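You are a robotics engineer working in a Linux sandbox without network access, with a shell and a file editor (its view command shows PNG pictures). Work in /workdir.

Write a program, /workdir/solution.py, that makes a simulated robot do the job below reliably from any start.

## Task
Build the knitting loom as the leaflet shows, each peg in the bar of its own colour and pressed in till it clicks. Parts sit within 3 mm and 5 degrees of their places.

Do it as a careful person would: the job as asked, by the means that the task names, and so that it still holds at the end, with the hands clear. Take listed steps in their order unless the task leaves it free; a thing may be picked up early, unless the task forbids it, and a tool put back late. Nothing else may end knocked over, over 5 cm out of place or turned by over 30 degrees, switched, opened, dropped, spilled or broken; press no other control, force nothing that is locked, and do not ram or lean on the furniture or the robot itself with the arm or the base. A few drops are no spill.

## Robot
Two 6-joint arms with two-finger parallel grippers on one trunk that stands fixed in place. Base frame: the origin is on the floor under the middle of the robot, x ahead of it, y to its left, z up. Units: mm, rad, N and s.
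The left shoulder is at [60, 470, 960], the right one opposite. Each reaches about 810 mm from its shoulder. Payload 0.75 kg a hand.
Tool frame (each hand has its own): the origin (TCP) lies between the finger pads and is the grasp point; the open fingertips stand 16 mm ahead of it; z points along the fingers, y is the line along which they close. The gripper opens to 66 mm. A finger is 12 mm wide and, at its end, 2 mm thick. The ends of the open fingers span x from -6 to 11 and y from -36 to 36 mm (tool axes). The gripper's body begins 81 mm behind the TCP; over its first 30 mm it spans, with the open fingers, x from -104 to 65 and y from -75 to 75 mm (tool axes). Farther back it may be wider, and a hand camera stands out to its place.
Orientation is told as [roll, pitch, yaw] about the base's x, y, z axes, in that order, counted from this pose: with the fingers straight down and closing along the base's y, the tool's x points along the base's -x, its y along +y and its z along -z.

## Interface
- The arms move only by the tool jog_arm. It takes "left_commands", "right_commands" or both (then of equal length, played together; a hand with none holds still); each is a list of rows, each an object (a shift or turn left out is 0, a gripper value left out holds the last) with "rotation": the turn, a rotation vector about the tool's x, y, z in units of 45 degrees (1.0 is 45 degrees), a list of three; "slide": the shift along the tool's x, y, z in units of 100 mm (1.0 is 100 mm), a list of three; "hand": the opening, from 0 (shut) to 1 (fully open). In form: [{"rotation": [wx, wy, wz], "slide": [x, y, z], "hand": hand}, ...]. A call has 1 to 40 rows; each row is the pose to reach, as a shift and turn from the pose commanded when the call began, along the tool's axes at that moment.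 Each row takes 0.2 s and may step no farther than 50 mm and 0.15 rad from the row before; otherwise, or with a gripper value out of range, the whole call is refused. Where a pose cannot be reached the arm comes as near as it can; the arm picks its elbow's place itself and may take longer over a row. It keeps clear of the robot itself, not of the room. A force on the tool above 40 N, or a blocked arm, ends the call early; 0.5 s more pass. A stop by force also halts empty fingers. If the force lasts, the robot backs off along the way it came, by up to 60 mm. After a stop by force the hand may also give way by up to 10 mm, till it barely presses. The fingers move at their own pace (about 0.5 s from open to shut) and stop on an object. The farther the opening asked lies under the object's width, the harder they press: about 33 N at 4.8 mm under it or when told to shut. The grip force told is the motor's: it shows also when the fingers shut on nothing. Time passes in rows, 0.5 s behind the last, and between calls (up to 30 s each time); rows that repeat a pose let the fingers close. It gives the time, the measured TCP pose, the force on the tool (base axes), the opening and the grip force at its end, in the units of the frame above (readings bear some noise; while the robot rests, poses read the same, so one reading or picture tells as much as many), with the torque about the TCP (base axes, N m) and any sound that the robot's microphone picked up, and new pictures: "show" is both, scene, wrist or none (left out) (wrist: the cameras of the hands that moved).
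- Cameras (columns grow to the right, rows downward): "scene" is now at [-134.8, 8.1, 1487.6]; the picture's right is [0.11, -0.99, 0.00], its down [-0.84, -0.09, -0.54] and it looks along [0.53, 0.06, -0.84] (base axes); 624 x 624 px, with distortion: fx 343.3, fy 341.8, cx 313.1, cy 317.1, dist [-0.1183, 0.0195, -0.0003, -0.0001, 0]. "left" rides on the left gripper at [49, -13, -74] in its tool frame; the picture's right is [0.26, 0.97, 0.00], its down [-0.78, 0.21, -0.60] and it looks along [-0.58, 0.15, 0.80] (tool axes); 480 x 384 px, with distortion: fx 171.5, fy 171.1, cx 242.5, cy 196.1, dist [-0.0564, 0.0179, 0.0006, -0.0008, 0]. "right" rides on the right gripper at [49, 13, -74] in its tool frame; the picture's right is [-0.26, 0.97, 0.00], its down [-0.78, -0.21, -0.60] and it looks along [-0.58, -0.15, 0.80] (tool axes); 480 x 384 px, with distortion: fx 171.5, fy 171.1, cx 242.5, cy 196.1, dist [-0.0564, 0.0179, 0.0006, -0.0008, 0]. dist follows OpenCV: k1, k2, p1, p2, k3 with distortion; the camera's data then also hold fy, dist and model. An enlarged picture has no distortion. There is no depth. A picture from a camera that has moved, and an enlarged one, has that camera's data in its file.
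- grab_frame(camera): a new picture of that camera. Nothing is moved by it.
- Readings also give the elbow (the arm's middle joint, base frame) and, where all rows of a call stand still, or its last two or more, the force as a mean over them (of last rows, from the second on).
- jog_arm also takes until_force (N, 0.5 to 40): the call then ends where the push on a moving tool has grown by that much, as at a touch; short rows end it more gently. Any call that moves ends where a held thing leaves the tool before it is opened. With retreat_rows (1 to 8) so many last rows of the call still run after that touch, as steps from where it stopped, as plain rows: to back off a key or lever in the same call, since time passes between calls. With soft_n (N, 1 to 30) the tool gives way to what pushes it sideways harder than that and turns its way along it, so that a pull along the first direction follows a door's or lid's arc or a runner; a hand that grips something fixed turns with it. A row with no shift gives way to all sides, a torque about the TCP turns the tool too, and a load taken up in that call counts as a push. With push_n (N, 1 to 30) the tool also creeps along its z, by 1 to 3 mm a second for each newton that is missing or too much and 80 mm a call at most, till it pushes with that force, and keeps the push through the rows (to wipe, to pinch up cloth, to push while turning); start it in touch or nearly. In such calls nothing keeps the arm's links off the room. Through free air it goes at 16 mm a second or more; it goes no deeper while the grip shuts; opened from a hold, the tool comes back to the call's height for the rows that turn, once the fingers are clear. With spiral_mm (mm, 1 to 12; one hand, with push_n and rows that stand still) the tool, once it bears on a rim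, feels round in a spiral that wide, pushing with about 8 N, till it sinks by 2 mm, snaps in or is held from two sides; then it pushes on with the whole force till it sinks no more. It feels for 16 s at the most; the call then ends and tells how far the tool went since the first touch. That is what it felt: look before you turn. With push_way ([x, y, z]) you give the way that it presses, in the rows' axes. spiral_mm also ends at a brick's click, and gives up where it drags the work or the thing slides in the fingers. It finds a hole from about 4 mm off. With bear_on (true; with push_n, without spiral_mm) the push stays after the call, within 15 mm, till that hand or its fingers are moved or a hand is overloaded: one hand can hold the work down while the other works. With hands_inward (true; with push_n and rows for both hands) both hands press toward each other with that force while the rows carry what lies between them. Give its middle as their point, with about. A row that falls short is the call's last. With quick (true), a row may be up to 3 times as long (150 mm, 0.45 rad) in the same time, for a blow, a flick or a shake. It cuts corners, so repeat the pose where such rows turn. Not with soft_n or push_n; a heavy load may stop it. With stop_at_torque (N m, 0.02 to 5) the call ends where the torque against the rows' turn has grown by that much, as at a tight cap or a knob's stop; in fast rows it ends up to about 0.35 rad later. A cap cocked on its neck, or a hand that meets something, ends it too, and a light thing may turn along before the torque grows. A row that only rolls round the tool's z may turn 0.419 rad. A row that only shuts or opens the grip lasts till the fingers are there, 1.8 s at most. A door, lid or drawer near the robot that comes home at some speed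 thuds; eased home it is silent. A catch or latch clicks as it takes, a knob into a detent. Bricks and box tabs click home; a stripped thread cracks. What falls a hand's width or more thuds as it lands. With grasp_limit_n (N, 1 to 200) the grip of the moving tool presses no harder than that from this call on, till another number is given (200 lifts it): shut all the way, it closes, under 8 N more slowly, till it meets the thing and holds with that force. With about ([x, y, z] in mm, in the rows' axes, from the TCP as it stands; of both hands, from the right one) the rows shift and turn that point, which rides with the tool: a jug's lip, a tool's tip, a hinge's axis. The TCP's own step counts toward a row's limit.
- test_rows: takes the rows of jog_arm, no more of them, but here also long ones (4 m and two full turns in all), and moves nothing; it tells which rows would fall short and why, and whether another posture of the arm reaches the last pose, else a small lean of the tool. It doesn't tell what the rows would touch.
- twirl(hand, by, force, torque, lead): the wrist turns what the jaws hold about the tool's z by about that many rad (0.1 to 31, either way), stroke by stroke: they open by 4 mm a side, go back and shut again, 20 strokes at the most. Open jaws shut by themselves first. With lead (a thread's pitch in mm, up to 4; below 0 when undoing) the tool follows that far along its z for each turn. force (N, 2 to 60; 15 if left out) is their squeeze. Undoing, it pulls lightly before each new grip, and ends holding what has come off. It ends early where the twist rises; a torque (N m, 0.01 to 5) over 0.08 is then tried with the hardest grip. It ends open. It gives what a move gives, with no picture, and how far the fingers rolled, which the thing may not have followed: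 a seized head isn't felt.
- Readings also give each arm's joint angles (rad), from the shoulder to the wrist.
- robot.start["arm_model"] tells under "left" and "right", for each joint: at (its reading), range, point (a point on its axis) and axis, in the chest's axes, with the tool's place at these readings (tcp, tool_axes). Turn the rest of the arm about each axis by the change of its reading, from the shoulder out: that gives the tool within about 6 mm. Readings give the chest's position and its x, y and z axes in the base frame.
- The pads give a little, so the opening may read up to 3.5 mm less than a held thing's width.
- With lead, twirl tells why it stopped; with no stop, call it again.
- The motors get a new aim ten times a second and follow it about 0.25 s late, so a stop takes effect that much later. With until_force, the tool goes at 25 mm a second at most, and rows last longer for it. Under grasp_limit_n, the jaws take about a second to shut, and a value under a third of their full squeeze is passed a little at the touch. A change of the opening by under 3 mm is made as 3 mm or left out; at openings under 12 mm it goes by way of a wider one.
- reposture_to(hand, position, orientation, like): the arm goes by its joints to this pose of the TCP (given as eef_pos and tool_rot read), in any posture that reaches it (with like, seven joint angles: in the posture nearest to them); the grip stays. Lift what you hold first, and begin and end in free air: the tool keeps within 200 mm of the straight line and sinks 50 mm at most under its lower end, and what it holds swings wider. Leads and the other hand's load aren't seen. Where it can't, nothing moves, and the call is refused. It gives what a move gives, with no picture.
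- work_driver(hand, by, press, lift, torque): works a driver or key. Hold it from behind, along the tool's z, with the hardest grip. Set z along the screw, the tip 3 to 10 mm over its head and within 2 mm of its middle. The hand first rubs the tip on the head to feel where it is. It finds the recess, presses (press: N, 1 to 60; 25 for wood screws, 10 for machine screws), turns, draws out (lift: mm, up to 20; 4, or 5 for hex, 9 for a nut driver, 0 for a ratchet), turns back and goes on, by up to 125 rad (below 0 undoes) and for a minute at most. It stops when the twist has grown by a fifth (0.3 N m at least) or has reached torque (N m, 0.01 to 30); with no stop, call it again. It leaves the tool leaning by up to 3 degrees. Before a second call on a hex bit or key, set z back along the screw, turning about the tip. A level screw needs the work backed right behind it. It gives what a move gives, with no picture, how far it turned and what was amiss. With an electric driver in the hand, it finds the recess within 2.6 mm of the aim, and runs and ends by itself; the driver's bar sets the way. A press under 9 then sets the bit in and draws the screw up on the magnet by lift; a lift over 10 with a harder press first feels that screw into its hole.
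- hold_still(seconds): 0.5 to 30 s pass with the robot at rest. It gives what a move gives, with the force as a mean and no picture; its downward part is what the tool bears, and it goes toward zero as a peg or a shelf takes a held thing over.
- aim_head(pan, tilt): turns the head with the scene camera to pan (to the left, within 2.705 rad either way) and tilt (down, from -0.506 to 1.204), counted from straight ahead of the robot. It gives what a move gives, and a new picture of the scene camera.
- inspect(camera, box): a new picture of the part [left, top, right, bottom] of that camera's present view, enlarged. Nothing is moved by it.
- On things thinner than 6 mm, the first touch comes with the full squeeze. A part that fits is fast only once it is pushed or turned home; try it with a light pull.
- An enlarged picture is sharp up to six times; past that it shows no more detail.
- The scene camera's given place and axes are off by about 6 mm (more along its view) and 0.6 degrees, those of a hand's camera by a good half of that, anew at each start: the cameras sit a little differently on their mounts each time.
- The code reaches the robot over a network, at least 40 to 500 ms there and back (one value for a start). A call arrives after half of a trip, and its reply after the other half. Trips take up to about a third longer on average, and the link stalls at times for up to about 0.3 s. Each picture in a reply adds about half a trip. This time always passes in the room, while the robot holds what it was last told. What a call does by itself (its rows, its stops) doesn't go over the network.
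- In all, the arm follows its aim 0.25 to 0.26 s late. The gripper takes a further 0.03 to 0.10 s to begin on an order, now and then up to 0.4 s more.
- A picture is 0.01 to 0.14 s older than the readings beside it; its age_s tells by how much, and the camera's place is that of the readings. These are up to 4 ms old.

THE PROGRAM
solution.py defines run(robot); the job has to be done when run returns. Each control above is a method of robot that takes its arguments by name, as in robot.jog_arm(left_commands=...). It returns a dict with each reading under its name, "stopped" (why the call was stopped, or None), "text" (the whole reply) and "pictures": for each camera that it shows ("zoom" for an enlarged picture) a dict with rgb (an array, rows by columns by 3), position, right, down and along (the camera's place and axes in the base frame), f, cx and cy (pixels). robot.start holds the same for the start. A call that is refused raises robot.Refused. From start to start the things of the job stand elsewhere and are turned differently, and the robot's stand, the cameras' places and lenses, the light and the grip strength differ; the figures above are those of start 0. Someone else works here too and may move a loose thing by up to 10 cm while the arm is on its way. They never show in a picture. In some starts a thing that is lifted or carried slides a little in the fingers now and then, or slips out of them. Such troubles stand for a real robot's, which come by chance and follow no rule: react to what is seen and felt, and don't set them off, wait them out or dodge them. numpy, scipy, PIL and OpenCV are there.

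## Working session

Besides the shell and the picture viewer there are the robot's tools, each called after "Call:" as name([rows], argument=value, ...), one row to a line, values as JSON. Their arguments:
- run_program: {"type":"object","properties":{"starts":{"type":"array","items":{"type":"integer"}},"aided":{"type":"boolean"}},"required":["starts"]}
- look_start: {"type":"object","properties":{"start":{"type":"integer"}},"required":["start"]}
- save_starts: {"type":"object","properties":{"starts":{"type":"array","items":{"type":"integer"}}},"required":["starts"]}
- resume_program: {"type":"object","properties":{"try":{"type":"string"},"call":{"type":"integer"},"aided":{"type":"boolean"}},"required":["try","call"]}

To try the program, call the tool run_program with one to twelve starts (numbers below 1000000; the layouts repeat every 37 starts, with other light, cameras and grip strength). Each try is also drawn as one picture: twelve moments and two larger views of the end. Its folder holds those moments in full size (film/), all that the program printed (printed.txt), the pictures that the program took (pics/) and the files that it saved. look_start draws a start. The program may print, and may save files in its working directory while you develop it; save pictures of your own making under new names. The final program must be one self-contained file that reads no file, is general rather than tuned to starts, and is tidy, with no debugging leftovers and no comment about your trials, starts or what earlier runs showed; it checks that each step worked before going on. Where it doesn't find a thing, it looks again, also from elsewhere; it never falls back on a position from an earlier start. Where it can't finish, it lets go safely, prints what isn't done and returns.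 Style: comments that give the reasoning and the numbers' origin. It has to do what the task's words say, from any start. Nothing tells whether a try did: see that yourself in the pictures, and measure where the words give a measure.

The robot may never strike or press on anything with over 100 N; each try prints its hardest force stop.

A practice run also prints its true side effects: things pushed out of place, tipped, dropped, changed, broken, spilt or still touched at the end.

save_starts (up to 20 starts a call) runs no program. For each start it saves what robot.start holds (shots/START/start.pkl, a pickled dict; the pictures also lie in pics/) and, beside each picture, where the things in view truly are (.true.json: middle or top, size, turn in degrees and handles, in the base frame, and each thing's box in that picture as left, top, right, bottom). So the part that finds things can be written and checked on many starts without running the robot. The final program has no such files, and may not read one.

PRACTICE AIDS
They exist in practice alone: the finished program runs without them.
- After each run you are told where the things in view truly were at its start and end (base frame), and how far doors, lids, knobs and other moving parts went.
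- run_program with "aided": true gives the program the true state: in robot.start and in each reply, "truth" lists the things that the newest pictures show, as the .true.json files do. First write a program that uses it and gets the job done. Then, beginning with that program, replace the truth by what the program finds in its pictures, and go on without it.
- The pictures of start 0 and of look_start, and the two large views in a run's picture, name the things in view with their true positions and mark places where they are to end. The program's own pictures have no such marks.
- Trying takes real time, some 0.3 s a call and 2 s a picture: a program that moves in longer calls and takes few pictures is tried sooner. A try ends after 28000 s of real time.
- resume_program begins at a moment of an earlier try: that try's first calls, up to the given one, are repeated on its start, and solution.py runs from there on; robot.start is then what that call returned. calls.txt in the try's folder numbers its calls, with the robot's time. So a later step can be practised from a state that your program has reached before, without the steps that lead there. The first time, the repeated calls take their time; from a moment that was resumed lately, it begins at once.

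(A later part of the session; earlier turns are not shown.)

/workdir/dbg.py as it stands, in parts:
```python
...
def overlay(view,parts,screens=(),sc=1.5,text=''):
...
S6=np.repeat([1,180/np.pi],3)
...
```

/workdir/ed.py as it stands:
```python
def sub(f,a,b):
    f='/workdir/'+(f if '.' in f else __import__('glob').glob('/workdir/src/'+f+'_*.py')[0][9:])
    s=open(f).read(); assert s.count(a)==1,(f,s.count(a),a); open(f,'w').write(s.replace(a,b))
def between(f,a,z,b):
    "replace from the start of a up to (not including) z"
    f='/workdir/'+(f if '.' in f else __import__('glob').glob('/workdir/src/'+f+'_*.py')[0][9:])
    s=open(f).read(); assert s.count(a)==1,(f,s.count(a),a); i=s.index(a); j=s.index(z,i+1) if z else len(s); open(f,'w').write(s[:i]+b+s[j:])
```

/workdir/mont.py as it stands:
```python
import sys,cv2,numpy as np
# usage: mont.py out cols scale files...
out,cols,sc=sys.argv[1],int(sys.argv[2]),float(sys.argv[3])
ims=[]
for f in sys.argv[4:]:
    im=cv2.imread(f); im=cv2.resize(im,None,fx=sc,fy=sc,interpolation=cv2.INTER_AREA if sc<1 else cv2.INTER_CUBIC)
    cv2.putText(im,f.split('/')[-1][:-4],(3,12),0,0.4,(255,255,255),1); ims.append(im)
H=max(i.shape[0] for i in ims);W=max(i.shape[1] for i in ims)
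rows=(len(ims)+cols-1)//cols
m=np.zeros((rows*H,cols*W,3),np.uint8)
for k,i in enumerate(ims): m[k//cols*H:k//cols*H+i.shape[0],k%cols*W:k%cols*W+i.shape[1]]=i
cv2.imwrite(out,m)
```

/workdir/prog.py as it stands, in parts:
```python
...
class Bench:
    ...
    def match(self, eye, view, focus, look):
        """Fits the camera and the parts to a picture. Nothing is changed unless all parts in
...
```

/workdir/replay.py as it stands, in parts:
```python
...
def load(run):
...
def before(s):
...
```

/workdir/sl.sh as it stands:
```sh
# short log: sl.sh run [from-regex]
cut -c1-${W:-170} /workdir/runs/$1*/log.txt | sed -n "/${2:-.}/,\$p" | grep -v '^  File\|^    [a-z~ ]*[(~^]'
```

Call:
run_program(starts=[1,2,3,4,5,6,7,8], aided=true)

```text
start 1: the program ran to its end; ended at 791 s after 464 calls; force stops 0; side effects: none; picture: runs/025_start1/film.png
truly, at the start (base frame, mm): loom bar middle [419.0, 169.0, 749.0], turned 27.0 degrees; loom bar middle [469.0, 56.0, 749.0], turned 9.0 degrees; loom bar middle [305.0, 89.0, 749.0], turned 101.0 degrees; loom bar middle [575.0, 41.0, 749.0], turned 86.0 degrees; loom peg middle [370.0, -88.0, 770.0], turned 91.0 degrees; loom peg middle [478.0, -85.0, 770.0], turned 91.0 degrees; loom peg middle [333.0, -51.0, 770.0], turned 91.0 degrees; loom peg middle [441.0, -48.0, 770.0], turned 91.0 degrees; loom peg middle [405.0, -49.0, 770.0], turned 91.0 degrees; loom peg middle [513.0, -46.0, 770.0], turned 91.0 degrees; loom peg middle [442.0, -86.0, 770.0], turned 91.0 degrees; loom peg middle [514.0, -84.0, 770.0], turned 91.0 degrees; loom peg middle [369.0, -50.0, 770.0], turned 91.0 degrees; loom peg middle [406.0, -87.0, 770.0], turned 91.0 degrees; loom peg middle [477.0, -47.0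, 770.0], turned 91.0 degrees; loom peg middle [334.0, -89.0, 770.0], turned 91.0 degrees
truly, at the end (base frame, mm): loom bar middle [365.0, 107.0, 749.0], turned 0.0 degrees; loom bar middle [365.0, 17.0, 749.0], turned 0.0 degrees; loom bar middle [320.0, 62.0, 749.0], turned 90.0 degrees; loom bar middle [410.0, 62.0, 749.0], turned 90.0 degrees; loom peg middle [320.0, 107.0, 768.0], turned 141.0 degrees; loom peg middle [380.0, 107.0, 768.0], turned 119.0 degrees; loom peg middle [410.0, 17.0, 768.0], turned 104.0 degrees; loom peg middle [320.0, 17.0, 768.0], turned 63.0 degrees; loom peg middle [410.0, 107.0, 768.0], turned 144.0 degrees; loom peg middle [350.0, 107.0, 768.0], turned 160.0 degrees; loom peg middle [350.0, 17.0, 768.0], turned 77.0 degrees; loom peg middle [380.0, 17.0, 768.0], turned 101.0 degrees; loom peg middle [320.0, 77.0, 768.0], turned 97.0 degrees; loom peg middle [320.0, 47.0, 768.0], turned 101.0 degrees; loom peg middle [410.0, 77.0, 768.0], turned 99.0 degrees; loom peg middle [410.0, 47.0, 768.0], turned 77.0 degrees

start 2: the program ran to its end; ended at 227 s after 151 calls; force stops 0; side effects: none; picture: runs/025_start2/film.png
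truly, at the start (base frame, mm): loom bar middle [425.0, 167.0, 749.0], turned 6.0 degrees; loom bar middle [479.0, 81.0, 749.0], turned -3.0 degrees; loom bar middle [357.0, 63.0, 749.0], turned 91.0 degrees; loom bar middle [615.0, 146.0, 749.0], turned 123.0 degrees; loom peg middle [447.0, -72.0, 770.0], turned 72.0 degrees; loom peg middle [550.0, -105.0, 770.0], turned 72.0 degrees; loom peg middle [425.0, -25.0, 770.0], turned 72.0 degrees; loom peg middle [528.0, -58.0, 770.0], turned 72.0 degrees; loom peg middle [493.0, -47.0, 770.0], turned 72.0 degrees; loom peg middle [596.0, -80.0, 770.0], turned 72.0 degrees; loom peg middle [516.0, -94.0, 770.0], turned 72.0 degrees; loom peg middle [584.0, -117.0, 770.0], turned 72.0 degrees; loom peg middle [459.0, -36.0, 770.0], turned 72.0 degrees; loom peg middle [482.0, -83.0, 770.0], turned 72.0 degrees; loom peg middle [562.0, -69.0, 770.0], turned 72.0 degrees; loom peg middle [413.0, -61.0, 770.0], turned 72.0 degrees
truly, at the end (base frame, mm): loom bar middle [338.0, 116.0, 749.0], turned 1.0 degrees; loom bar middle [339.0, 26.0, 749.0], turned 1.0 degrees; loom bar middle [293.0, 70.0, 749.0], turned 91.0 degrees; loom bar middle [383.0, 72.0, 749.0], turned 91.0 degrees; loom peg middle [383.0, 117.0, 768.0], turned 37.0 degrees; loom peg middle [550.0, -105.0, 770.0], turned 72.0 degrees; loom peg middle [425.0, -25.0, 770.0], turned 72.0 degrees; loom peg middle [527.0, -58.0, 770.0], turned 72.0 degrees; loom peg middle [493.0, -47.0, 770.0], turned 72.0 degrees; loom peg middle [596.0, -80.0, 770.0], turned 72.0 degrees; loom peg middle [516.0, -94.0, 770.0], turned 72.0 degrees; loom peg middle [584.0, -116.0, 770.0], turned 72.0 degrees; loom peg middle [459.0, -36.0, 770.0], turned 72.0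 degrees; loom peg middle [482.0, -83.0, 770.0], turned 72.0 degrees; loom peg middle [562.0, -69.0, 770.0], turned 72.0 degrees; loom peg middle [413.0, -61.0, 770.0], turned 72.0 degrees
<run_path>.Trouble: cannot make out the teal peg

start 3: the program ran to its end; ended at 774 s after 477 calls; force stops 0; side effects: none; picture: runs/025_start3/film.png
truly, at the start (base frame, mm): loom bar middle [460.0, 190.0, 749.0], turned 9.0 degrees; loom bar middle [464.0, 98.0, 749.0], turned -32.0 degrees; loom bar middle [332.0, 164.0, 749.0], turned 84.0 degrees; loom bar middle [611.0, 116.0, 749.0], turned 85.0 degrees; loom peg middle [457.0, -103.0, 770.0], turned 106.0 degrees; loom peg middle [561.0, -74.0, 770.0], turned 106.0 degrees; loom peg middle [412.0, -76.0, 770.0], turned 106.0 degrees; loom peg middle [516.0, -47.0, 770.0], turned 106.0 degrees; loom peg middle [482.0, -57.0, 770.0], turned 106.0 degrees; loom peg middle [586.0, -27.0, 770.0], turned 106.0 degrees; loom peg middle [527.0, -83.0, 770.0], turned 106.0 degrees; loom peg middle [596.0, -64.0, 770.0], turned 106.0 degrees; loom peg middle [447.0, -66.0, 770.0], turned 106.0 degrees; loom peg middle [492.0, -93.0, 770.0], turned 106.0 degrees; loom peg middle [551.0, -37.0, 770.0], turned 106.0 degrees; loom peg middle [423.0, -113.0, 770.0], turned 106.0 degrees
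truly, at the end (base frame, mm): loom bar middle [392.0, 85.0, 749.0], turned -35.0 degrees; loom bar middle [342.0, 10.0, 749.0], turned -35.0 degrees; loom bar middle [330.0, 73.0, 749.0], turned 56.0 degrees; loom bar middle [404.0, 22.0, 749.0], turned 56.0 degrees; loom peg middle [380.0, 93.0, 768.0], turned 158.0 degrees; loom peg middle [429.0, 59.0, 768.0], turned 117.0 degrees; loom peg middle [379.0, -16.0, 768.0], turned 121.0 degrees; loom peg middle [330.0, 18.0, 768.0], turned 122.0 degrees; loom peg middle [355.0, 110.0, 768.0], turned 131.0 degrees; loom peg middle [404.0, 76.0, 768.0], turned 128.0 degrees; loom peg middle [305.0, 35.0, 768.0], turned 131.0 degrees; loom peg middle [354.0, 1.0, 768.0], turned 119.0 degrees; loom peg middle [322.0, 60.0, 768.0], turned 118.0 degrees; loom peg middle [338.0, 85.0, 768.0], turned 138.0 degrees; loom peg middle [396.0, 9.0, 768.0], turned 119.0 degrees; loom peg middle [412.0, 34.0, 768.0], turned 126.0 degrees

start 4: the program ran to its end; ended at 718 s after 421 calls; force stops 0; side effects: none; picture: runs/025_start4/film.png
truly, at the start (base frame, mm): loom bar middle [427.0, 262.0, 749.0], turned 23.0 degrees; loom bar middle [404.0, 118.0, 749.0], turned 2.0 degrees; loom bar middle [309.0, 219.0, 749.0], turned 79.0 degrees; loom bar middle [620.0, 193.0, 749.0], turned 114.0 degrees; loom peg middle [423.0, 8.0, 770.0], turned 100.0 degrees; loom peg middle [530.0, 27.0, 770.0], turned 100.0 degrees; loom peg middle [381.0, 39.0, 770.0], turned 100.0 degrees; loom peg middle [488.0, 58.0, 770.0], turned 100.0 degrees; loom peg middle [452.0, 52.0, 770.0], turned 100.0 degrees; loom peg middle [558.0, 71.0, 770.0], turned 100.0 degrees; loom peg middle [494.0, 21.0, 770.0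], turned 100.0 degrees; loom peg middle [565.0, 33.0, 770.0], turned 100.0 degrees; loom peg middle [417.0, 46.0, 770.0], turned 100.0 degrees; loom peg middle [459.0, 14.0, 770.0], turned 100.0 degrees; loom peg middle [523.0, 64.0, 770.0], turned 100.0 degrees; loom peg middle [388.0, 2.0, 770.0], turned 100.0 degrees
truly, at the end (base frame, mm): loom bar middle [511.0, 227.0, 749.0], turned -34.0 degrees; loom bar middle [460.0, 153.0, 749.0], turned -34.0 degrees; loom bar middle [448.0, 215.0, 749.0], turned 56.0 degrees; loom bar middle [523.0, 165.0, 749.0], turned 56.0 degrees; loom peg middle [473.0, 252.0, 768.0], turned 107.0 degrees; loom peg middle [523.0, 219.0, 768.0], turned 105.0 degrees; loom peg middle [498.0, 128.0, 768.0], turned 121.0 degrees; loom peg middle [423.0, 178.0, 768.0], turned 79.0 degrees; loom peg middle [548.0, 202.0, 768.0], turned 135.0 degrees; loom peg middle [498.0, 235.0, 768.0], turned 122.0 degrees; loom peg middle [448.0, 161.0, 768.0], turned 72.0 degrees; loom peg middle [473.0, 144.0, 768.0], turned 121.0 degrees; loom peg middle [440.0, 202.0, 768.0], turned 115.0 degrees; loom peg middle [457.0, 227.0, 768.0], turned 154.0 degrees; loom peg middle [515.0, 153.0, 768.0], turned 105.0 degrees; loom peg middle [531.0, 177.0, 768.0], turned 135.0 degrees

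start 5: the program ran to its end; ended at 162 s after 110 calls; force stops 0; side effects: loom yellow is still touched; picture: runs/025_start5/film.png
truly, at the start (base frame, mm): loom bar middle [448.0, 144.0, 749.0], turned 5.0 degrees; loom bar middle [474.0, 37.0, 749.0], turned -9.0 degrees; loom bar middle [316.0, 83.0, 749.0], turned 120.0 degrees; loom bar middle [600.0, 141.0, 749.0], turned 97.0 degrees; loom peg middle [412.0, -91.0, 770.0], turned 89.0 degrees; loom peg middle [520.0, -92.0, 770.0], turned 89.0 degrees; loom peg middle [377.0, -53.0, 770.0], turned 89.0 degrees; loom peg middle [485.0, -54.0, 770.0], turned 89.0 degrees; loom peg middle [449.0, -53.0, 770.0], turned 89.0 degrees; loom peg middle [557.0, -55.0, 770.0], turned 89.0 degrees; loom peg middle [484.0, -92.0, 770.0], turned 89.0 degrees; loom peg middle [556.0, -93.0, 770.0], turned 89.0 degrees; loom peg middle [413.0, -53.0, 770.0], turned 89.0 degrees; loom peg middle [448.0, -91.0, 770.0], turned 89.0 degrees; loom peg middle [521.0, -54.0, 770.0], turned 89.0 degrees; loom peg middle [376.0, -91.0, 770.0], turned 89.0 degrees
truly, at the end (base frame, mm): loom bar middle [342.0, 91.0, 752.0], turned 0.0 degrees; loom bar middle [341.0, 4.0, 749.0], turned 0.0 degrees; loom bar middle [296.0, 48.0, 755.0], turned -90.0 degrees; loom bar middle [600.0, 141.0, 749.0], turned 97.0 degrees; loom peg middle [412.0, -91.0, 770.0], turned 89.0 degrees; loom peg middle [520.0, -92.0, 770.0], turned 89.0 degrees; loom peg middle [377.0, -53.0, 770.0], turned 89.0 degrees; loom peg middle [485.0, -54.0, 770.0], turned 89.0 degrees; loom peg middle [449.0, -53.0, 770.0], turned 89.0 degrees; loom peg middle [557.0, -55.0, 770.0], turned 89.0 degrees; loom peg middle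 [484.0, -92.0, 770.0], turned 89.0 degrees; loom peg middle [556.0, -93.0, 770.0], turned 89.0 degrees; loom peg middle [413.0, -53.0, 770.0], turned 89.0 degrees; loom peg middle [448.0, -91.0, 770.0], turned 89.0 degrees; loom peg middle [521.0, -54.0, 770.0], turned 89.0 degrees; loom peg middle [376.0, -91.0, 770.0], turned 89.0 degrees
<run_path>.Trouble: cannot make out the teal bar

start 6: the program ran to its end; ended at 853 s after 481 calls; force stops 0; side effects: none; picture: runs/025_start6/film.png
truly, at the start (base frame, mm): loom bar middle [430.0, 179.0, 749.0], turned 18.0 degrees; loom bar middle [435.0, 79.0, 749.0], turned -2.0 degrees; loom bar middle [334.0, 69.0, 749.0], turned 90.0 degrees; loom bar middle [552.0, 82.0, 749.0], turned 85.0 degrees; loom peg middle [421.0, -102.0, 770.0], turned 93.0 degrees; loom peg middle [529.0, -96.0, 770.0], turned 93.0 degrees; loom peg middle [383.0, -66.0, 770.0], turned 93.0 degrees; loom peg middle [491.0, -60.0, 770.0], turned 93.0 degrees; loom peg middle [455.0, -62.0, 770.0], turned 93.0 degrees; loom peg middle [563.0, -56.0, 770.0], turned 93.0 degrees; loom peg middle [493.0, -98.0, 770.0], turned 93.0 degrees; loom peg middle [565.0, -94.0, 770.0], turned 93.0 degrees; loom peg middle [419.0, -64.0, 770.0], turned 93.0 degrees; loom peg middle [457.0, -100.0, 770.0], turned 93.0 degrees; loom peg middle [527.0, -58.0, 770.0], turned 93.0 degrees; loom peg middle [385.0, -104.0, 770.0], turned 93.0 degrees
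truly, at the end (base frame, mm): loom bar middle [403.0, 106.0, 749.0], turned -33.0 degrees; loom bar middle [354.0, 31.0, 749.0], turned -33.0 degrees; loom bar middle [341.0, 92.0, 749.0], turned 57.0 degrees; loom bar middle [417.0, 44.0, 749.0], turned 57.0 degrees; loom peg middle [416.0, 98.0, 768.0], turned 70.0 degrees; loom peg middle [366.0, 130.0, 768.0], turned 130.0 degrees; loom peg middle [367.0, 22.0, 768.0], turned 107.0 degrees; loom peg middle [392.0, 6.0, 768.0], turned 103.0 degrees; loom peg middle [391.0, 114.0, 768.0], turned 135.0 degrees; loom peg middle [441.0, 81.0, 768.0], turned 125.0 degrees; loom peg middle [316.0, 55.0, 768.0], turned 117.0 degrees; loom peg middle [342.0, 39.0, 768.0], turned 124.0 degrees; loom peg middle [349.0, 105.0, 768.0], turned 84.0 degrees; loom peg middle [333.0, 80.0, 768.0], turned 102.0 degrees; loom peg middle [425.0, 56.0, 768.0], turned 107.0 degrees; loom peg middle [409.0, 31.0, 768.0], turned 84.0 degrees

start 7: the program ran to its end; ended at 796 s after 487 calls; force stops 0; side effects: none; picture: runs/025_start7/film.png
truly, at the start (base frame, mm): loom bar middle [456.0, 178.0, 749.0], turned 1.0 degrees; loom bar middle [489.0, 83.0, 749.0], turned -2.0 degrees; loom bar middle [306.0, 193.0, 749.0], turned 105.0 degrees; loom bar middle [608.0, 100.0, 749.0], turned 105.0 degrees; loom peg middle [388.0, -87.0, 770.0], turned 99.0 degrees; loom peg middle [495.0, -71.0, 770.0], turned 99.0 degrees; loom peg middle [347.0, -55.0, 770.0], turned 99.0 degrees; loom peg middle [453.0, -39.0, 770.0], turned 99.0 degrees; loom peg middle [418.0, -44.0, 770.0], turned 99.0 degrees; loom peg middle [525.0, -28.0, 770.0], turned 99.0 degrees; loom peg middle [459.0, -76.0,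 770.0], turned 99.0 degrees; loom peg middle [530.0, -65.0, 770.0], turned 99.0 degrees; loom peg middle [382.0, -50.0, 770.0], turned 99.0 degrees; loom peg middle [424.0, -82.0, 770.0], turned 99.0 degrees; loom peg middle [489.0, -33.0, 770.0], turned 99.0 degrees; loom peg middle [353.0, -93.0, 770.0], turned 99.0 degrees
truly, at the end (base frame, mm): loom bar middle [353.0, 121.0, 749.0], turned 1.0 degrees; loom bar middle [355.0, 31.0, 749.0], turned 1.0 degrees; loom bar middle [309.0, 76.0, 749.0], turned 91.0 degrees; loom bar middle [399.0, 77.0, 749.0], turned 91.0 degrees; loom peg middle [338.0, 121.0, 768.0], turned 105.0 degrees; loom peg middle [308.0, 121.0, 768.0], turned 131.0 degrees; loom peg middle [340.0, 31.0, 768.0], turned 84.0 degrees; loom peg middle [310.0, 31.0, 768.0], turned 115.0 degrees; loom peg middle [398.0, 122.0, 768.0], turned 91.0 degrees; loom peg middle [368.0, 122.0, 768.0], turned 135.0 degrees; loom peg middle [400.0, 32.0, 768.0], turned 111.0 degrees; loom peg middle [370.0, 32.0, 768.0], turned 101.0 degrees; loom peg middle [309.0, 61.0, 768.0], turned 108.0 degrees; loom peg middle [309.0, 91.0, 768.0], turned 112.0 degrees; loom peg middle [399.0, 92.0, 768.0], turned 109.0 degrees; loom peg middle [399.0, 62.0, 768.0], turned 86.0 degrees

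start 8: the program ran to its end; ended at 741 s after 486 calls; force stops 0; side effects: none; picture: runs/025_start8/film.png
truly, at the start (base frame, mm): loom bar middle [452.0, 133.0, 749.0], turned -17.0 degrees; loom bar middle [438.0, 44.0, 749.0], turned 15.0 degrees; loom bar middle [338.0, 167.0, 749.0], turned 101.0 degrees; loom bar middle [621.0, 86.0, 749.0], turned 116.0 degrees; loom peg middle [400.0, -73.0, 770.0], turned 83.0 degrees; loom peg middle [507.0, -87.0, 770.0], turned 83.0 degrees; loom peg middle [369.0, -31.0, 770.0], turned 83.0 degrees; loom peg middle [476.0, -45.0, 770.0], turned 83.0 degrees; loom peg middle [440.0, -40.0, 770.0], turned 83.0 degrees; loom peg middle [547.0, -54.0, 770.0], turned 83.0 degrees; loom peg middle [471.0, -83.0, 770.0], turned 83.0 degrees; loom peg middle [543.0, -92.0, 770.0], turned 83.0 degrees; loom peg middle [405.0, -36.0, 770.0], turned 83.0 degrees; loom peg middle [435.0, -78.0, 770.0], turned 83.0 degrees; loom peg middle [512.0, -50.0, 770.0], turned 83.0 degrees; loom peg middle [364.0, -69.0, 770.0], turned 83.0 degrees
truly, at the end (base frame, mm): loom bar middle [386.0, 127.0, 749.0], turned -9.0 degrees; loom bar middle [371.0, 38.0, 749.0], turned -9.0 degrees; loom bar middle [334.0, 90.0, 749.0], turned 81.0 degrees; loom bar middle [423.0, 75.0, 749.0], turned 81.0 degrees; loom peg middle [342.0, 134.0, 768.0], turned 142.0 degrees; loom peg middle [401.0, 125.0, 768.0], turned 136.0 degrees; loom peg middle [416.0, 31.0, 768.0], turned 89.0 degrees; loom peg middle [327.0, 46.0, 768.0], turned 103.0 degrees; loom peg middle [430.0, 120.0, 768.0], turned 69.0 degrees; loom peg middle [371.0, 129.0, 768.0], turned 140.0 degrees; loom peg middle [356.0, 41.0,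 768.0], turned 127.0 degrees; loom peg middle [386.0, 36.0, 768.0], turned 84.0 degrees; loom peg middle [336.0, 105.0, 768.0], turned 114.0 degrees; loom peg middle [332.0, 75.0, 768.0], turned 107.0 degrees; loom peg middle [425.0, 90.0, 768.0], turned 98.0 degrees; loom peg middle [420.0, 60.0, 768.0], turned 98.0 degrees
```

View /workdir/runs/025_start1/film.png

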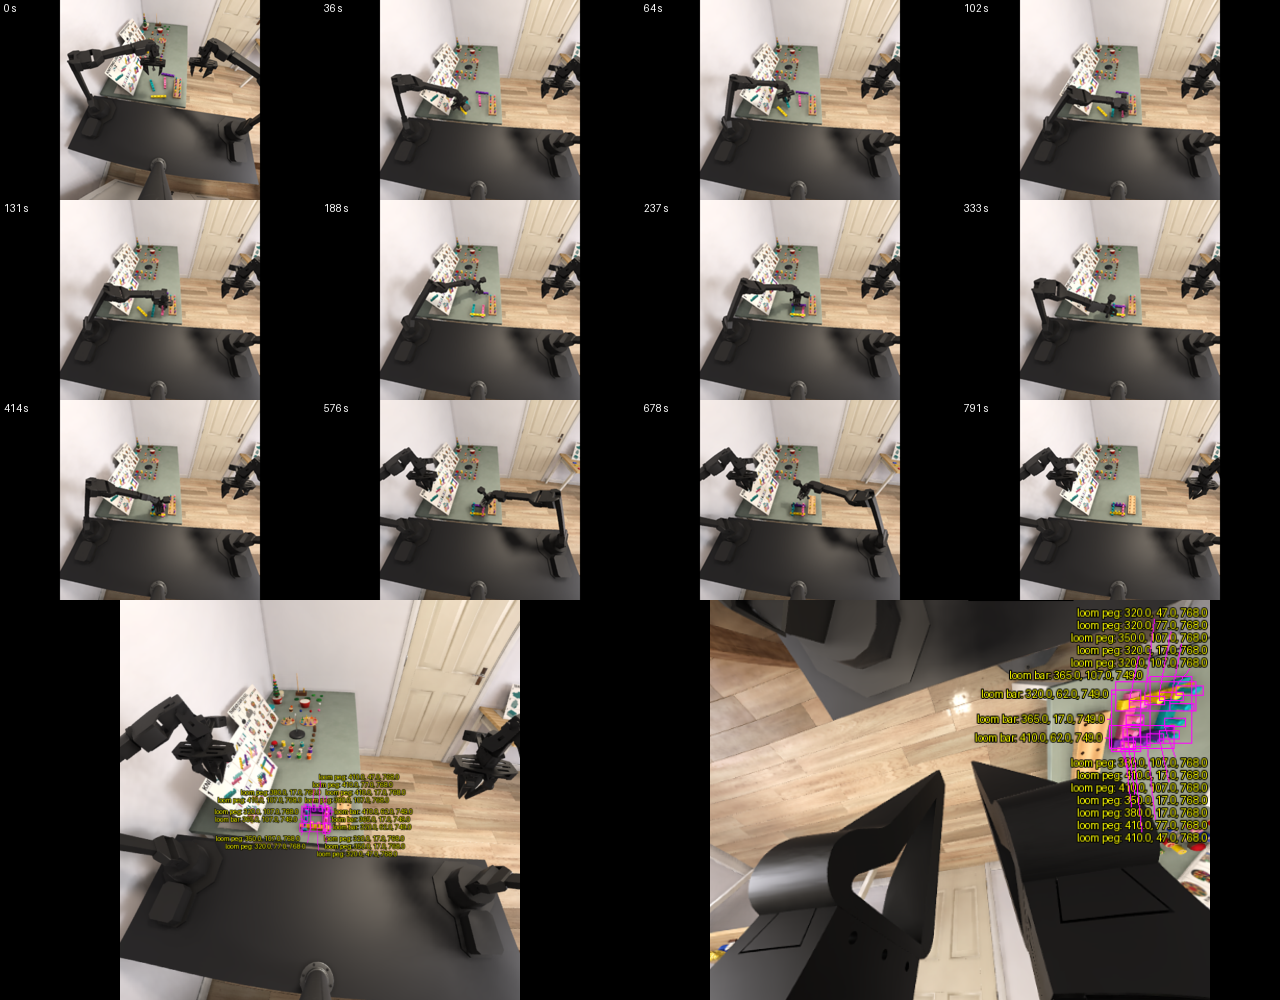

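```bash
cd /workdir
sh sl.sh 025_start2 | tail -32 | grep -v '^    [a-z]'; sh sl.sh 025_start5 | tail -45| grep -v '^    [a-z]'; grep -h 'TEXT\|^      seek [a-z]' runs/025*/log.txt | grep -v 'heard: snap' | sed 's/[0-9.-]\+/N/g' | sort | uniq -c | sort -rn | head -20; grep END runs/025*/log.txt
```

```text
 v052 c137 l close z OK [-4.5 11.8 -4.1  3.  -3.8 -5.3] purplebb 200:0.94 tealpegp 98:0.97  grip [23.4  0.3 33.1] [-34.  -1. -46.]
      miss 1.12 h31.8 a0.2 F[ 1. -1.  4.] w8.8 lag[-2.   5.  -8.8] 
 v053 c139 l close z OK [-4.8 11.8 -4.3  3.1 -3.6 -5.4] purplebb 144:0.97 tealpegp 102:0.97  grip [23.5  0.3 32.8] [-34.  -0. -46.]
      miss 1.70 h18.0 a0.6 F[2. 0. 4.] w8.8 lag[-2.2  4.3 -8.8] 
 v054 c141 l close z OK [-4.8 11.9 -4.7  3.2 -3.6 -5.4] purplebb 156:0.97 tealpegp 104:0.97  grip [23.5  0.3 32.9] [-34.  -1. -46.]
      miss 0.48 h18.2 a0.3 F[ 1. -1.  3.] w8.8 lag[-2.   4.4 -9.1] 
 v055 c143 l close z OK [-4.9 12.3 -4.5  3.2 -3.3 -5.4] purplebb 80:0.91  grip [23.5  0.3 32.8] [-35.  -1. -46.]
      miss 1.26 h7.1 a0.3 F[-1.  2.  6.] w8.8 lag[-2.   4.4 -9.1] 
   TEXT 144 jog_arm heard: snap
   KEYS {'heard': 'snap'}
      press 16 snap F[-4.2 -1.7 20.4] (3.7s)
pick_peg c147 t216 (1, 3, -45.0, 45.0)
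      choose_peg right [494.67 -31.55] yaw 0.97 off 0.18 tilt 0.55 
 v056 c151 r wide w NO [0. 0. 0. 0. 0. 0.] tealpegp 99:0.33 racka 83:0.86  
 v057 c151 r FIRST w NO [0. 0. 0. 0. 0. 0.] tealpegp 99:0.34 racka 83:0.86  
      seek rack True 505.3 -68.1 -19.9 72:0.16 (1.5s)
 v058 c151 r wide w NO [0. 0. 0. 0. 0. 0.] tealpegp 99:0.34 racka 83:0.86  
Traceback (most recent call last):
<run_path>.Trouble: cannot make out the teal peg

END calls 151 clock 226.4 real 202
 v026 c77 l close w OK [11.4 15.4  0.6  1.4  1.6 -1.8] tealbarb 156:0.84 pinkbarb 222:0.87  grip [ 1.1 -0.3 33.1] [-19.   1. -54.]
      miss 1.26 h1.3 a0.3 F[ 0. -1.  5.] w19.2 lag[-0.7  3.  -6.4] 
 v027 c80 l close w OK [11.4 15.5  0.3  1.4  1.7 -1.8] tealbarb 162:0.77 pinkbarb 221:0.91  grip [ 1.2 -0.2 33.2] [-19.   1. -54.]
      miss 1.09 h4.1 a0.3 F[ 0. -1.  2.] w19.2 lag[-0.5  2.7 -6. ] 
 v028 c82 l close w OK [11.6 15.2  0.6  1.4  1.7 -1.8] tealbarb 153:0.84 pinkbarb 219:0.89  grip [ 1.2 -0.3 33.1] [-19.   1. -54.]
      miss 0.80 h5.6 a0.3 F[ 0. -1.  3.] w19.2 lag[-0.8  2.4 -6.1] 
 v029 c84 l close w OK [11.5 15.4  0.5  1.5  1.8 -1.8] tealbarb 154:0.84 pinkbarb 221:0.89  grip [ 1.2 -0.2 33.2] [-19.   1. -54.]
      miss 0.82 h6.3 a0.1 F[ 0. -1.  3.] w19.2 lag[-0.4  2.7 -6.8] 
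 v030 c86 l close w OK [11.5 15.4  0.3  1.5  1.8 -1.8] tealbarb 155:0.81 pinkbarb 216:0.93  grip [ 1.4 -0.2 33.3] [-20.   1. -54.]
      miss 0.64 h1.2 a0.7 F[-2.  0.  8.] w19.2 lag[-0.4  2.7 -6.8] 
 v031 c89 l wide w OK [11.1 14.9  0.4  1.6  1.5 -2. ] tealbarb 280:0.67 pinkbarb 308:0.91  
pick_bar c89 t128 yellow bar
      choose_bar_grasp left [-3.  0. 20.] z[ 0.  0. -1.] y[-0. -1.  0.] True strain 0.0 
 v032 c92 l wide w OK [11.7 15.3  1.9 -0.7  1.  -2.1] yellowbb 311:0.80  
 v033 c94 l close w OK [11.7 15.3  1.6 -0.8  1.1 -2.1] yellowbb 311:0.84  
      miss 0.87 h22.0 a0.2 F[ 1. -2.  3.] w32.1 lag[ 0.2  3.1 -6.9] 
 v034 c96 l close w OK [12.  15.5  1.4 -0.7  1.1 -2.1] yellowbb 289:0.73  
      seek_held 193:0.80 [ 2.87  0.2  17.21] x[57.3   0.51  0.5 ] z[  0.51  -0.24 -57.3 ] w18.9 
lay_bar c99 t146 left
 v035 c102 l wide w OK [11.2 15.7  1.6 -1.   1.  -2.3] tealbarb 219:0.98 yellowbb 192:0.90  grip [ 3.2  0.2 17.1] [ -1.  -0. -57.]
 v036 c104 l close w OK [11.3 15.7  1.8 -1.1  1.  -2.3] tealbarb 207:0.97 yellowbb 191:0.92  grip [ 3.2  0.1 16.9] [ -1.  -0. -57.]
      miss 2.25 h21.8 a0.2 F[ 1. -2.  4.] w18.9 lag[ 0.   4.1 -6.8] 
 v037 c106 l close w OK [11.2 15.7  1.7 -1.1  1.  -2.3] tealbarb 210:0.97 yellowbb 191:0.93  grip [ 3.2  0.1 16.9] [ -1.  -0. -57.]
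      miss 0.76 h20.9 a0.1 F[ 1. -3.  3.] w18.9 lag[-0.4  4.1 -6.3] 
 v038 c108 l close w OK [11.2 15.6  1.6 -1.   1.  -2.3] tealbarb 201:0.97 yellowbb 191:0.90  grip [ 3.2  0.1 16.9] [ -1.   0. -57.]
      miss 1.08 h13.1 a0.2 F[ 2. -3.  2.] w18.9 lag[-0.4  4.1 -6.3] 
 v039 c110 l close w NO [11.2 15.6  1.6 -1.   1.  -2.3] tealbarb 173:0.36 yellowbb 187:0.92  grip [ 3.2  0.1 16.9] [ -1.   0. -57.]
 v040 c110 l FIRST w NO [11.2 15.6  1.6 -1.   1.  -2.3] tealbarb 167:0.37 yellowbb 174:0.92  grip [ 3.2  0.1 16.9] [ -1.   0. -57.]
      seek teal bar False 351.2 108.4 0.3 151:0.07 (1.3s)
 v041 c110 l wide w NO [11.2 15.6  1.6 -1.   1.  -2.3] tealbarb 165:0.37 yellowbb 182:0.95  grip [ 3.2  0.1 16.9] [ -1.   0. -57.]
Traceback (most recent call last):
<run_path>.Trouble: cannot make out the teal bar

END calls 110 clock 161.5 real 144
      9       seek rack True N N N N:N (Ns)
      8       seek yellow bar True N N N N:N (Ns)
      8       seek teal bar True N N N N:N (Ns)
      8       seek purple bar True N N N N:N (Ns)
      8       seek pink bar True N N N N:N (Ns)
      1       seek teal bar False N N N N:N (Ns)
runs/025_start1/log.txt:END calls 464 clock 790.7 real 821
runs/025_start2/log.txt:END calls 151 clock 226.4 real 202
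runs/025_start3/log.txt:END calls 477 clock 773.9 real 849
runs/025_start4/log.txt:END calls 421 clock 718.0 real 760
runs/025_start5/log.txt:END calls 110 clock 161.5 real 144
runs/025_start6/log.txt:END calls 481 clock 852.6 real 955
runs/025_start7/log.txt:END calls 487 clock 795.7 real 904
runs/025_start8/log.txt:END calls 486 clock 740.8 real 834
```

```bash
cd /workdir && sh sl.sh 025_start5 | head -62 | tail -42; cd runs; python3 ../mont.py /workdir/m.png 3 0.85 025_start5/v0{21,25,31,36,38,39}.jpg 025_start2/v05{6,8}.jpg 025_start5/film/$(ls 025_start5/film | tail -1)
```

```text
      choose_aside 352.0 184.0 17.2 (0.3s)
lay_bar c22 t36 left
 v006 c25 l wide w OK [10.4 15.2  1.8 -0.6 -0.  -1.9] yellowbb 196:0.99  grip [ 3.3  0.1 19.4] [  1.  -0. -57.]
 v007 c27 l close w OK [10.4 15.2  1.8 -0.6 -0.  -1.9] yellowbb 195:0.97  grip [ 3.3  0.2 19.4] [  1.  -0. -57.]
      miss 1.56 h5.5 a0.3 F[ 2. -1.  4.] w18.9 lag[-2.4  3.8 -6.9] 
 v008 c29 l close w OK [10.4 15.2  1.8 -0.6 -0.  -1.9] yellowbb 196:0.97  grip [ 3.2  0.2 19.4] [  1.  -0. -57.]
      miss 2.29 h1.4 a0.6 F[ 0. -0.  7.] w18.9 lag[-2.4  3.8 -6.9] 
 v009 c32 l wide w OK [ 9.5 14.8  0.2 -0.2  0.3 -2. ] yellowbb 297:0.87  
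pick_bar c32 t51 teal bar
      choose_bar_grasp left [ 3.  0. 20.] z[ 0.  0. -1.] y[0. 1. 0.] True strain 0.0 
 v010 c35 l wide w OK [ 9.8 15.3  1.2 -0.7  0.4 -2.2] tealbarb 324:0.98  
 v011 c37 l close w OK [10.  15.4  1.3 -0.7  0.6 -2.2] tealbarb 321:0.99  
      miss 1.39 h22.8 a0.4 F[ 3. -2.  4.] w31.8 lag[-1.6  3.4 -6.7] 
 v012 c39 l close w OK [10.  15.5  1.  -0.8  0.8 -2.1] tealbarb 283:0.95  
      seek_held 201:0.89 [ 3.11  0.04 19.59] x[-57.29  -0.63  -0.7 ] z[  0.7   -0.07 -57.3 ] w18.9 
lay_bar c42 t64 left
 v013 c45 l wide w OK [10.1 15.5  1.1 -0.8  0.8 -2.2] tealbarb 201:0.87  grip [ 3.1  0.  19.7] [  1.  -0. -57.]
 v014 c47 l close w OK [10.1 15.5  1.1 -0.8  0.8 -2.2] tealbarb 201:0.85  grip [ 3.1  0.  19.6] [  1.   0. -57.]
      miss 1.57 h5.5 a0.4 F[ 2. -2.  3.] w18.9 lag[-1.2  4.3 -6.6] 
 v015 c49 l close w OK [10.1 15.5  1.1 -0.8  0.8 -2.2] tealbarb 202:0.91  grip [ 3.1  0.  19.6] [  1.   0. -57.]
      miss 0.89 h-0.1 a0.3 F[ 1. -3.  3.] w18.9 lag[-1.2  4.3 -6.6] 
 v016 c52 l wide w OK [ 9.4 14.9  1.1 -0.6  0.8 -2.3] tealbarb 324:0.98  
pick_bar c52 t77 pink bar
      choose_bar_grasp left [-10.07   0.    21.53] z[ 0.3   0.   -0.96] y[0. 1. 0.] True strain 0.8 
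 v017 c55 l wide w OK [11.3 16.5 -0.2  0.6  1.  -2.1] pinkbarb 314:0.97  
 v018 c57 l close w OK [11.6 16.5 -0.6  0.5  0.8 -2.1] pinkbarb 309:0.94  
      miss 0.43 h21.8 a0.3 F[ 1. -2.  4.] w31.8 lag[-0.5  3.4 -7.6] 
 v019 c59 l close w OK [11.6 16.5 -0.6  0.5  0.8 -2.1] pinkbarb 297:0.93  
      seek_held 222:0.82 [ 0.92 -0.3  32.75] x[-54.28  -0.24  18.34] z[-18.35   0.59 -54.28] w19.2 
lay_bar c62 t90 left
 v020 c65 l wide w OK [10.9 15.4  0.8  1.4  1.1 -1.9] tealbarb 273:0.76 pinkbarb 223:0.92  grip [ 1.  -0.2 33.1] [-18.   1. -54.]
 v021 c67 l close w OK [11.3 15.3  0.7  1.4  1.3 -1.9] tealbarb 160:0.76 pinkbarb 222:0.85  grip [ 1.  -0.2 33. ] [-19.   1. -54.]
      miss 0.72 h4.1 a0.3 F[ 1. -2.  3.] w19.2 lag[-0.1  3.5 -7.6] 
 v022 c69 l close w OK [11.3 15.5  0.5  1.4  1.3 -1.8] tealbarb 152:0.77 pinkbarb 222:0.89  grip [ 1.  -0.2 33. ] [-19.   1. -54.]
      miss 1.66 h4.3 a0.3 F[-0. -0.  2.] w19.2 lag[-0.   3.  -7.3] 
 v023 c71 l close w OK [11.3 15.2  1.1  1.4  1.4 -1.8] tealbarb 153:0.83 pinkbarb 222:0.89  grip [ 1.  -0.3 33. ] [-18.   1. -54.]
      miss 1.49 h5.6 a0.2 F[ 0. -1.  3.] w19.2 lag[ 0.   3.5 -7.3] 
 v024 c73 l close w OK [11.4 15.3  1.   1.4  1.5 -1.8] tealbarb 160:0.78 pinkbarb 222:0.91  grip [ 1.  -0.2 33. ] [-19.   1. -54.]
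      miss 1.35 h4.6 a0.3 F[ 1. -2.  3.] w19.2 lag[-0.3  3.1 -7.1] 
 v025 c75 l close w OK [11.5 15.2  0.5  1.4  1.6 -1.8] tealbarb 163:0.81 pinkbarb 222:0.88  grip [ 1.  -0.2 33.1] [-18.   1. -54.]
      miss 0.87 h3.2 a0.1 F[ 0. -2.  2.] w19.2 lag[-0.7  3.  -6.4] 
 v026 c77 l close w OK [11.4 15.4  0.6  1.4  1.6 -1.8] tealbarb 156:0.84 pinkbarb 222:0.87  grip [ 1.1 -0.3 33.1] [-19.   1. -54.]
```

View /workdir/m.png

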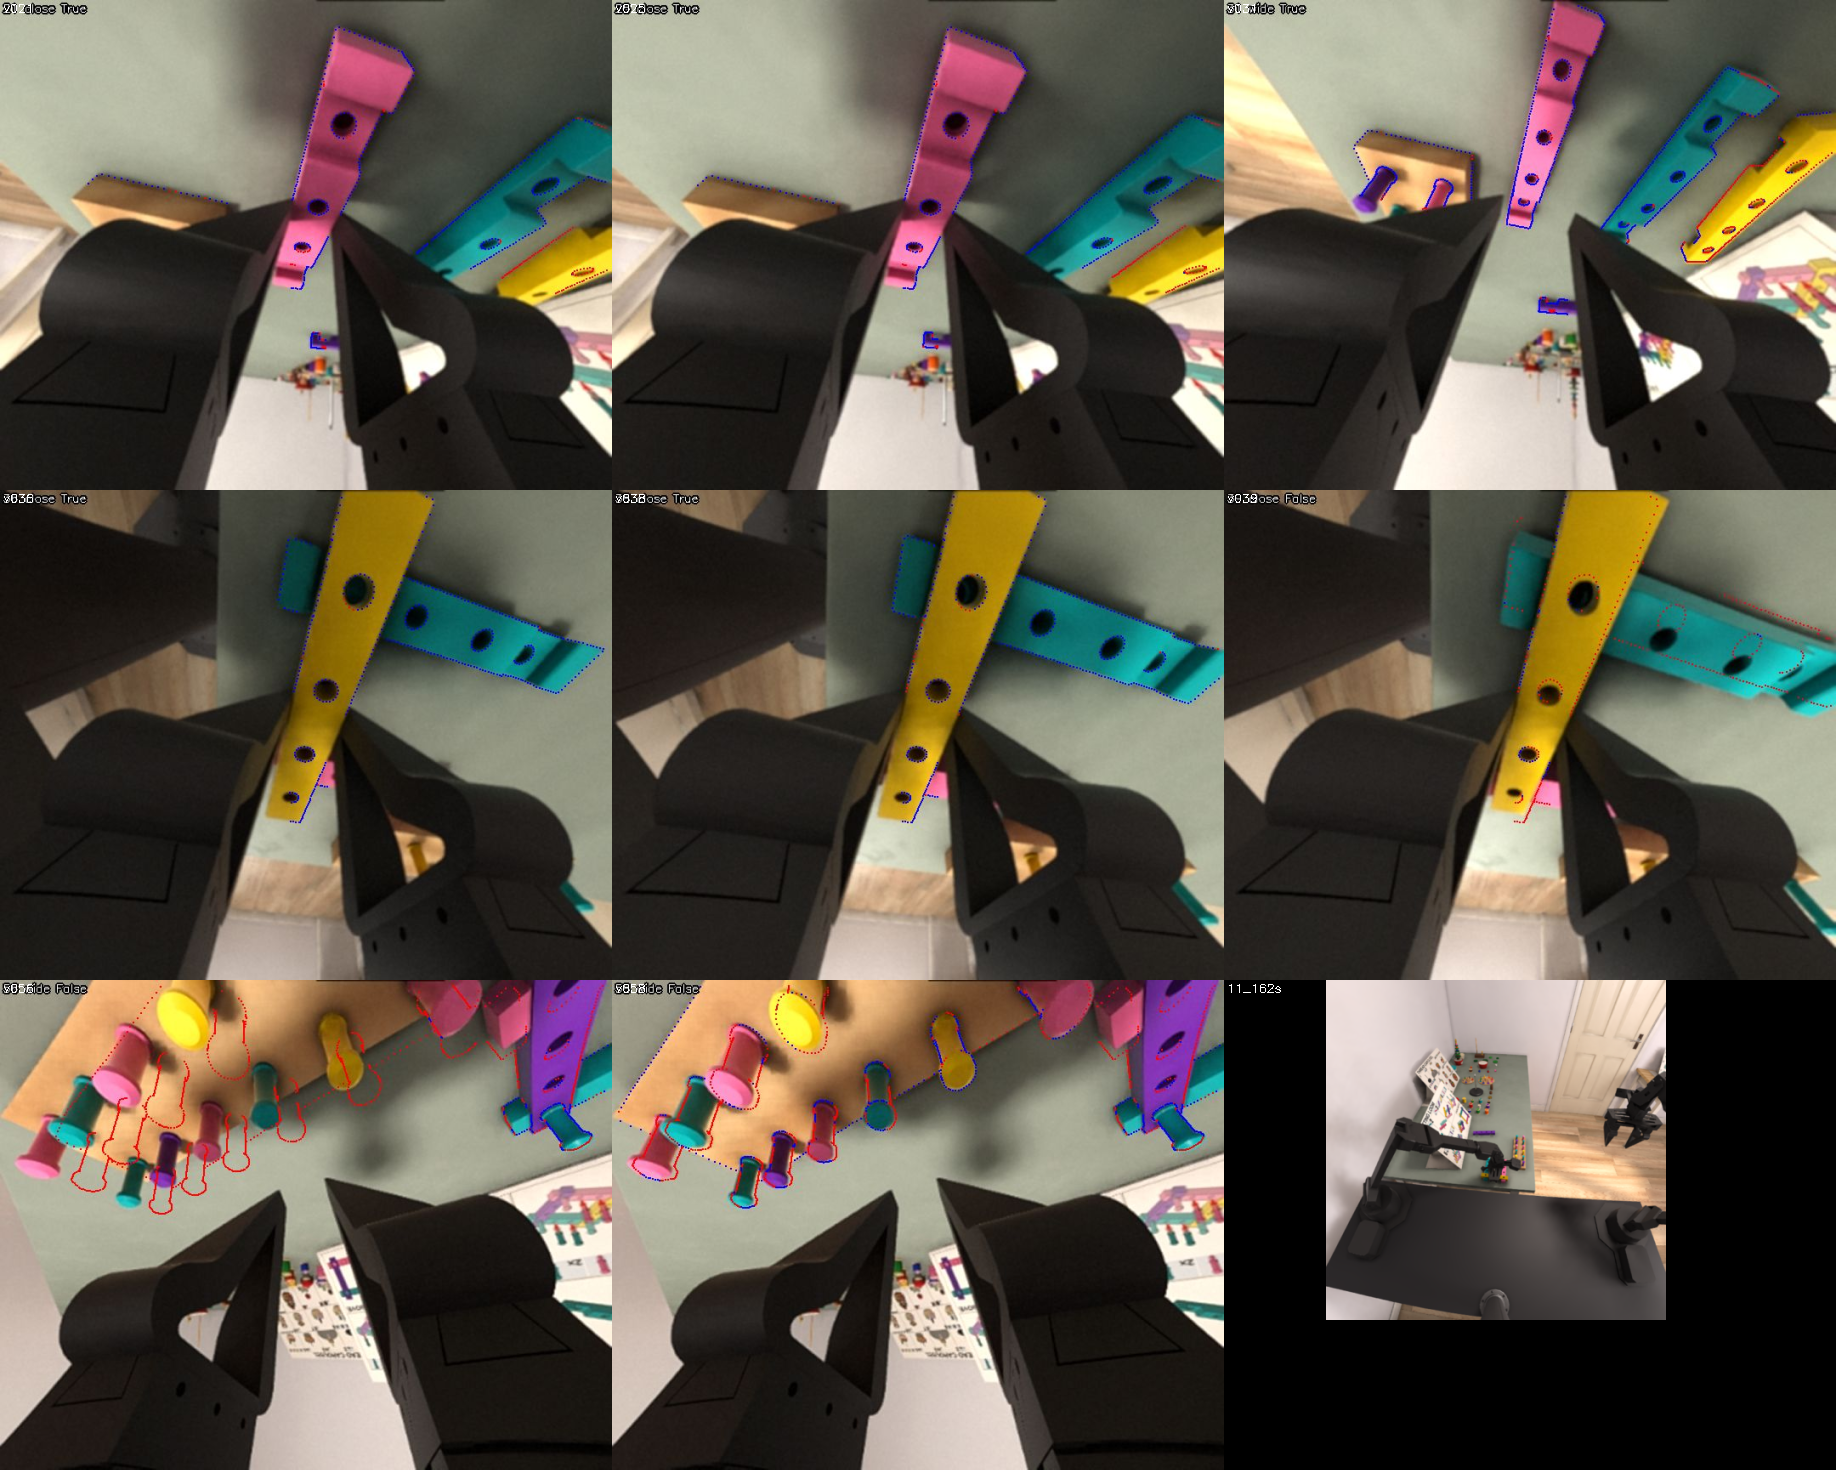

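```bash
cd /workdir && cat > /tmp/r4.py <<'E'
exec(open('/workdir/replay.py').read())
run,n=sys.argv[1].split(':'); s=load(run)[int(n)-1]
ims=[]
_fit=fit
def fit(view,parts,freedoms,reaches,screens=()):
    for r in reaches:
        _fit(view,parts,freedoms,[r],screens); print(r,freedoms[0].moved*freedoms[0].spread*S6,[f.moved for f in freedoms[1:3]],' '.join('%d:%.2f'%(p.seen,p.support) for p in parts))
        ims.append(overlay(view,parts,screens,1.3,str(r)))
b,eye,v,focus,look=before(s)
print(b.match(eye,v,focus,look),eye.error*S6)
ims=ims[:1]+ims[-5:]
while len(ims)<6: ims.append(ims[-1])
cv2.imwrite('/workdir/m.png',np.vstack([np.hstack(ims[:3]),np.hstack(ims[3:])]))
E
python3 /tmp/r4.py 025_start2:57
```

```text
36 [  0.69 -13.16   2.32  -0.57   0.32  -1.43] [array([ 0.01, -0.12,  0.  ,  0.  ,  0.  , -0.16]), array([ 0.04, -0.01,  0.03,  0.03,  0.04,  0.  ])] 98:0.03 100:0.13 116:0.08 109:0.05 128:0.04 131:0.02 127:0.02 0:0.50 99:0.03 123:0.02 130:0.01 107:0.03
26 [ -0.31 -14.98   1.62   1.52  -0.26  -1.7 ] [array([-0.  , -0.13,  0.  ,  0.  ,  0.  , -0.19]), array([-0.  , -0.  , -0.06,  0.01,  0.  ,  0.  ])] 81:0.90 63:0.72 113:0.81 92:0.41 129:0.80 131:0.85 131:0.82 0:0.50 77:0.61 122:0.61 122:0.66 104:0.68
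18 [ -0.27 -14.91   1.53   1.5   -0.2   -1.72] [array([-0.  , -0.13,  0.  ,  0.  ,  0.  , -0.19]), array([ 0.  ,  0.  , -0.08,  0.01,  0.01,  0.  ])] 83:0.85 61:0.76 112:0.82 96:0.39 125:0.78 130:0.89 131:0.90 0:0.50 70:0.73 124:0.77 125:0.79 107:0.98
12 [ -0.3  -14.96   1.54   1.55  -0.22  -1.72] [array([-0.  , -0.13,  0.  ,  0.  ,  0.  , -0.19]), array([-0.01,  0.02, -0.14, -0.01, -0.01,  0.  ])] 83:0.85 62:0.78 112:0.85 99:0.37 127:0.79 130:0.91 131:0.94 0:0.50 70:0.71 124:0.77 124:0.79 108:0.97
8 [ -0.32 -14.99   1.55   1.58  -0.24  -1.72] [array([-0.  , -0.13,  0.  ,  0.  ,  0.  , -0.19]), array([-0.03,  0.01, -0.25, -0.03, -0.02,  0.  ])] 83:0.85 62:0.78 112:0.84 89:0.31 126:0.80 130:0.90 131:0.96 0:0.50 70:0.68 124:0.76 125:0.77 107:0.97
4 [ -0.29 -15.01   1.55   1.59  -0.22  -1.71] [array([-0.  , -0.13,  0.  ,  0.  ,  0.  , -0.19]), array([ 0.02,  0.08, -0.39, -0.26,  0.16,  0.  ])] 83:0.86 63:0.76 119:0.80 102:0.33 138:0.79 136:0.91 137:0.96 0:0.50 77:0.67 138:0.77 126:0.77 107:0.97
2 [ -0.3  -15.02   1.53   1.6   -0.24  -1.7 ] [array([-0.  , -0.13,  0.  ,  0.  ,  0.  , -0.19]), array([ 0.05,  0.16, -0.63, -0.51,  0.34,  0.  ])] 83:0.86 62:0.78 118:0.86 99:0.34 138:0.79 136:0.93 137:0.96 0:0.50 77:0.71 138:0.79 126:0.80 107:0.97
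False [0. 0. 0. 0. 0. 0.]
```

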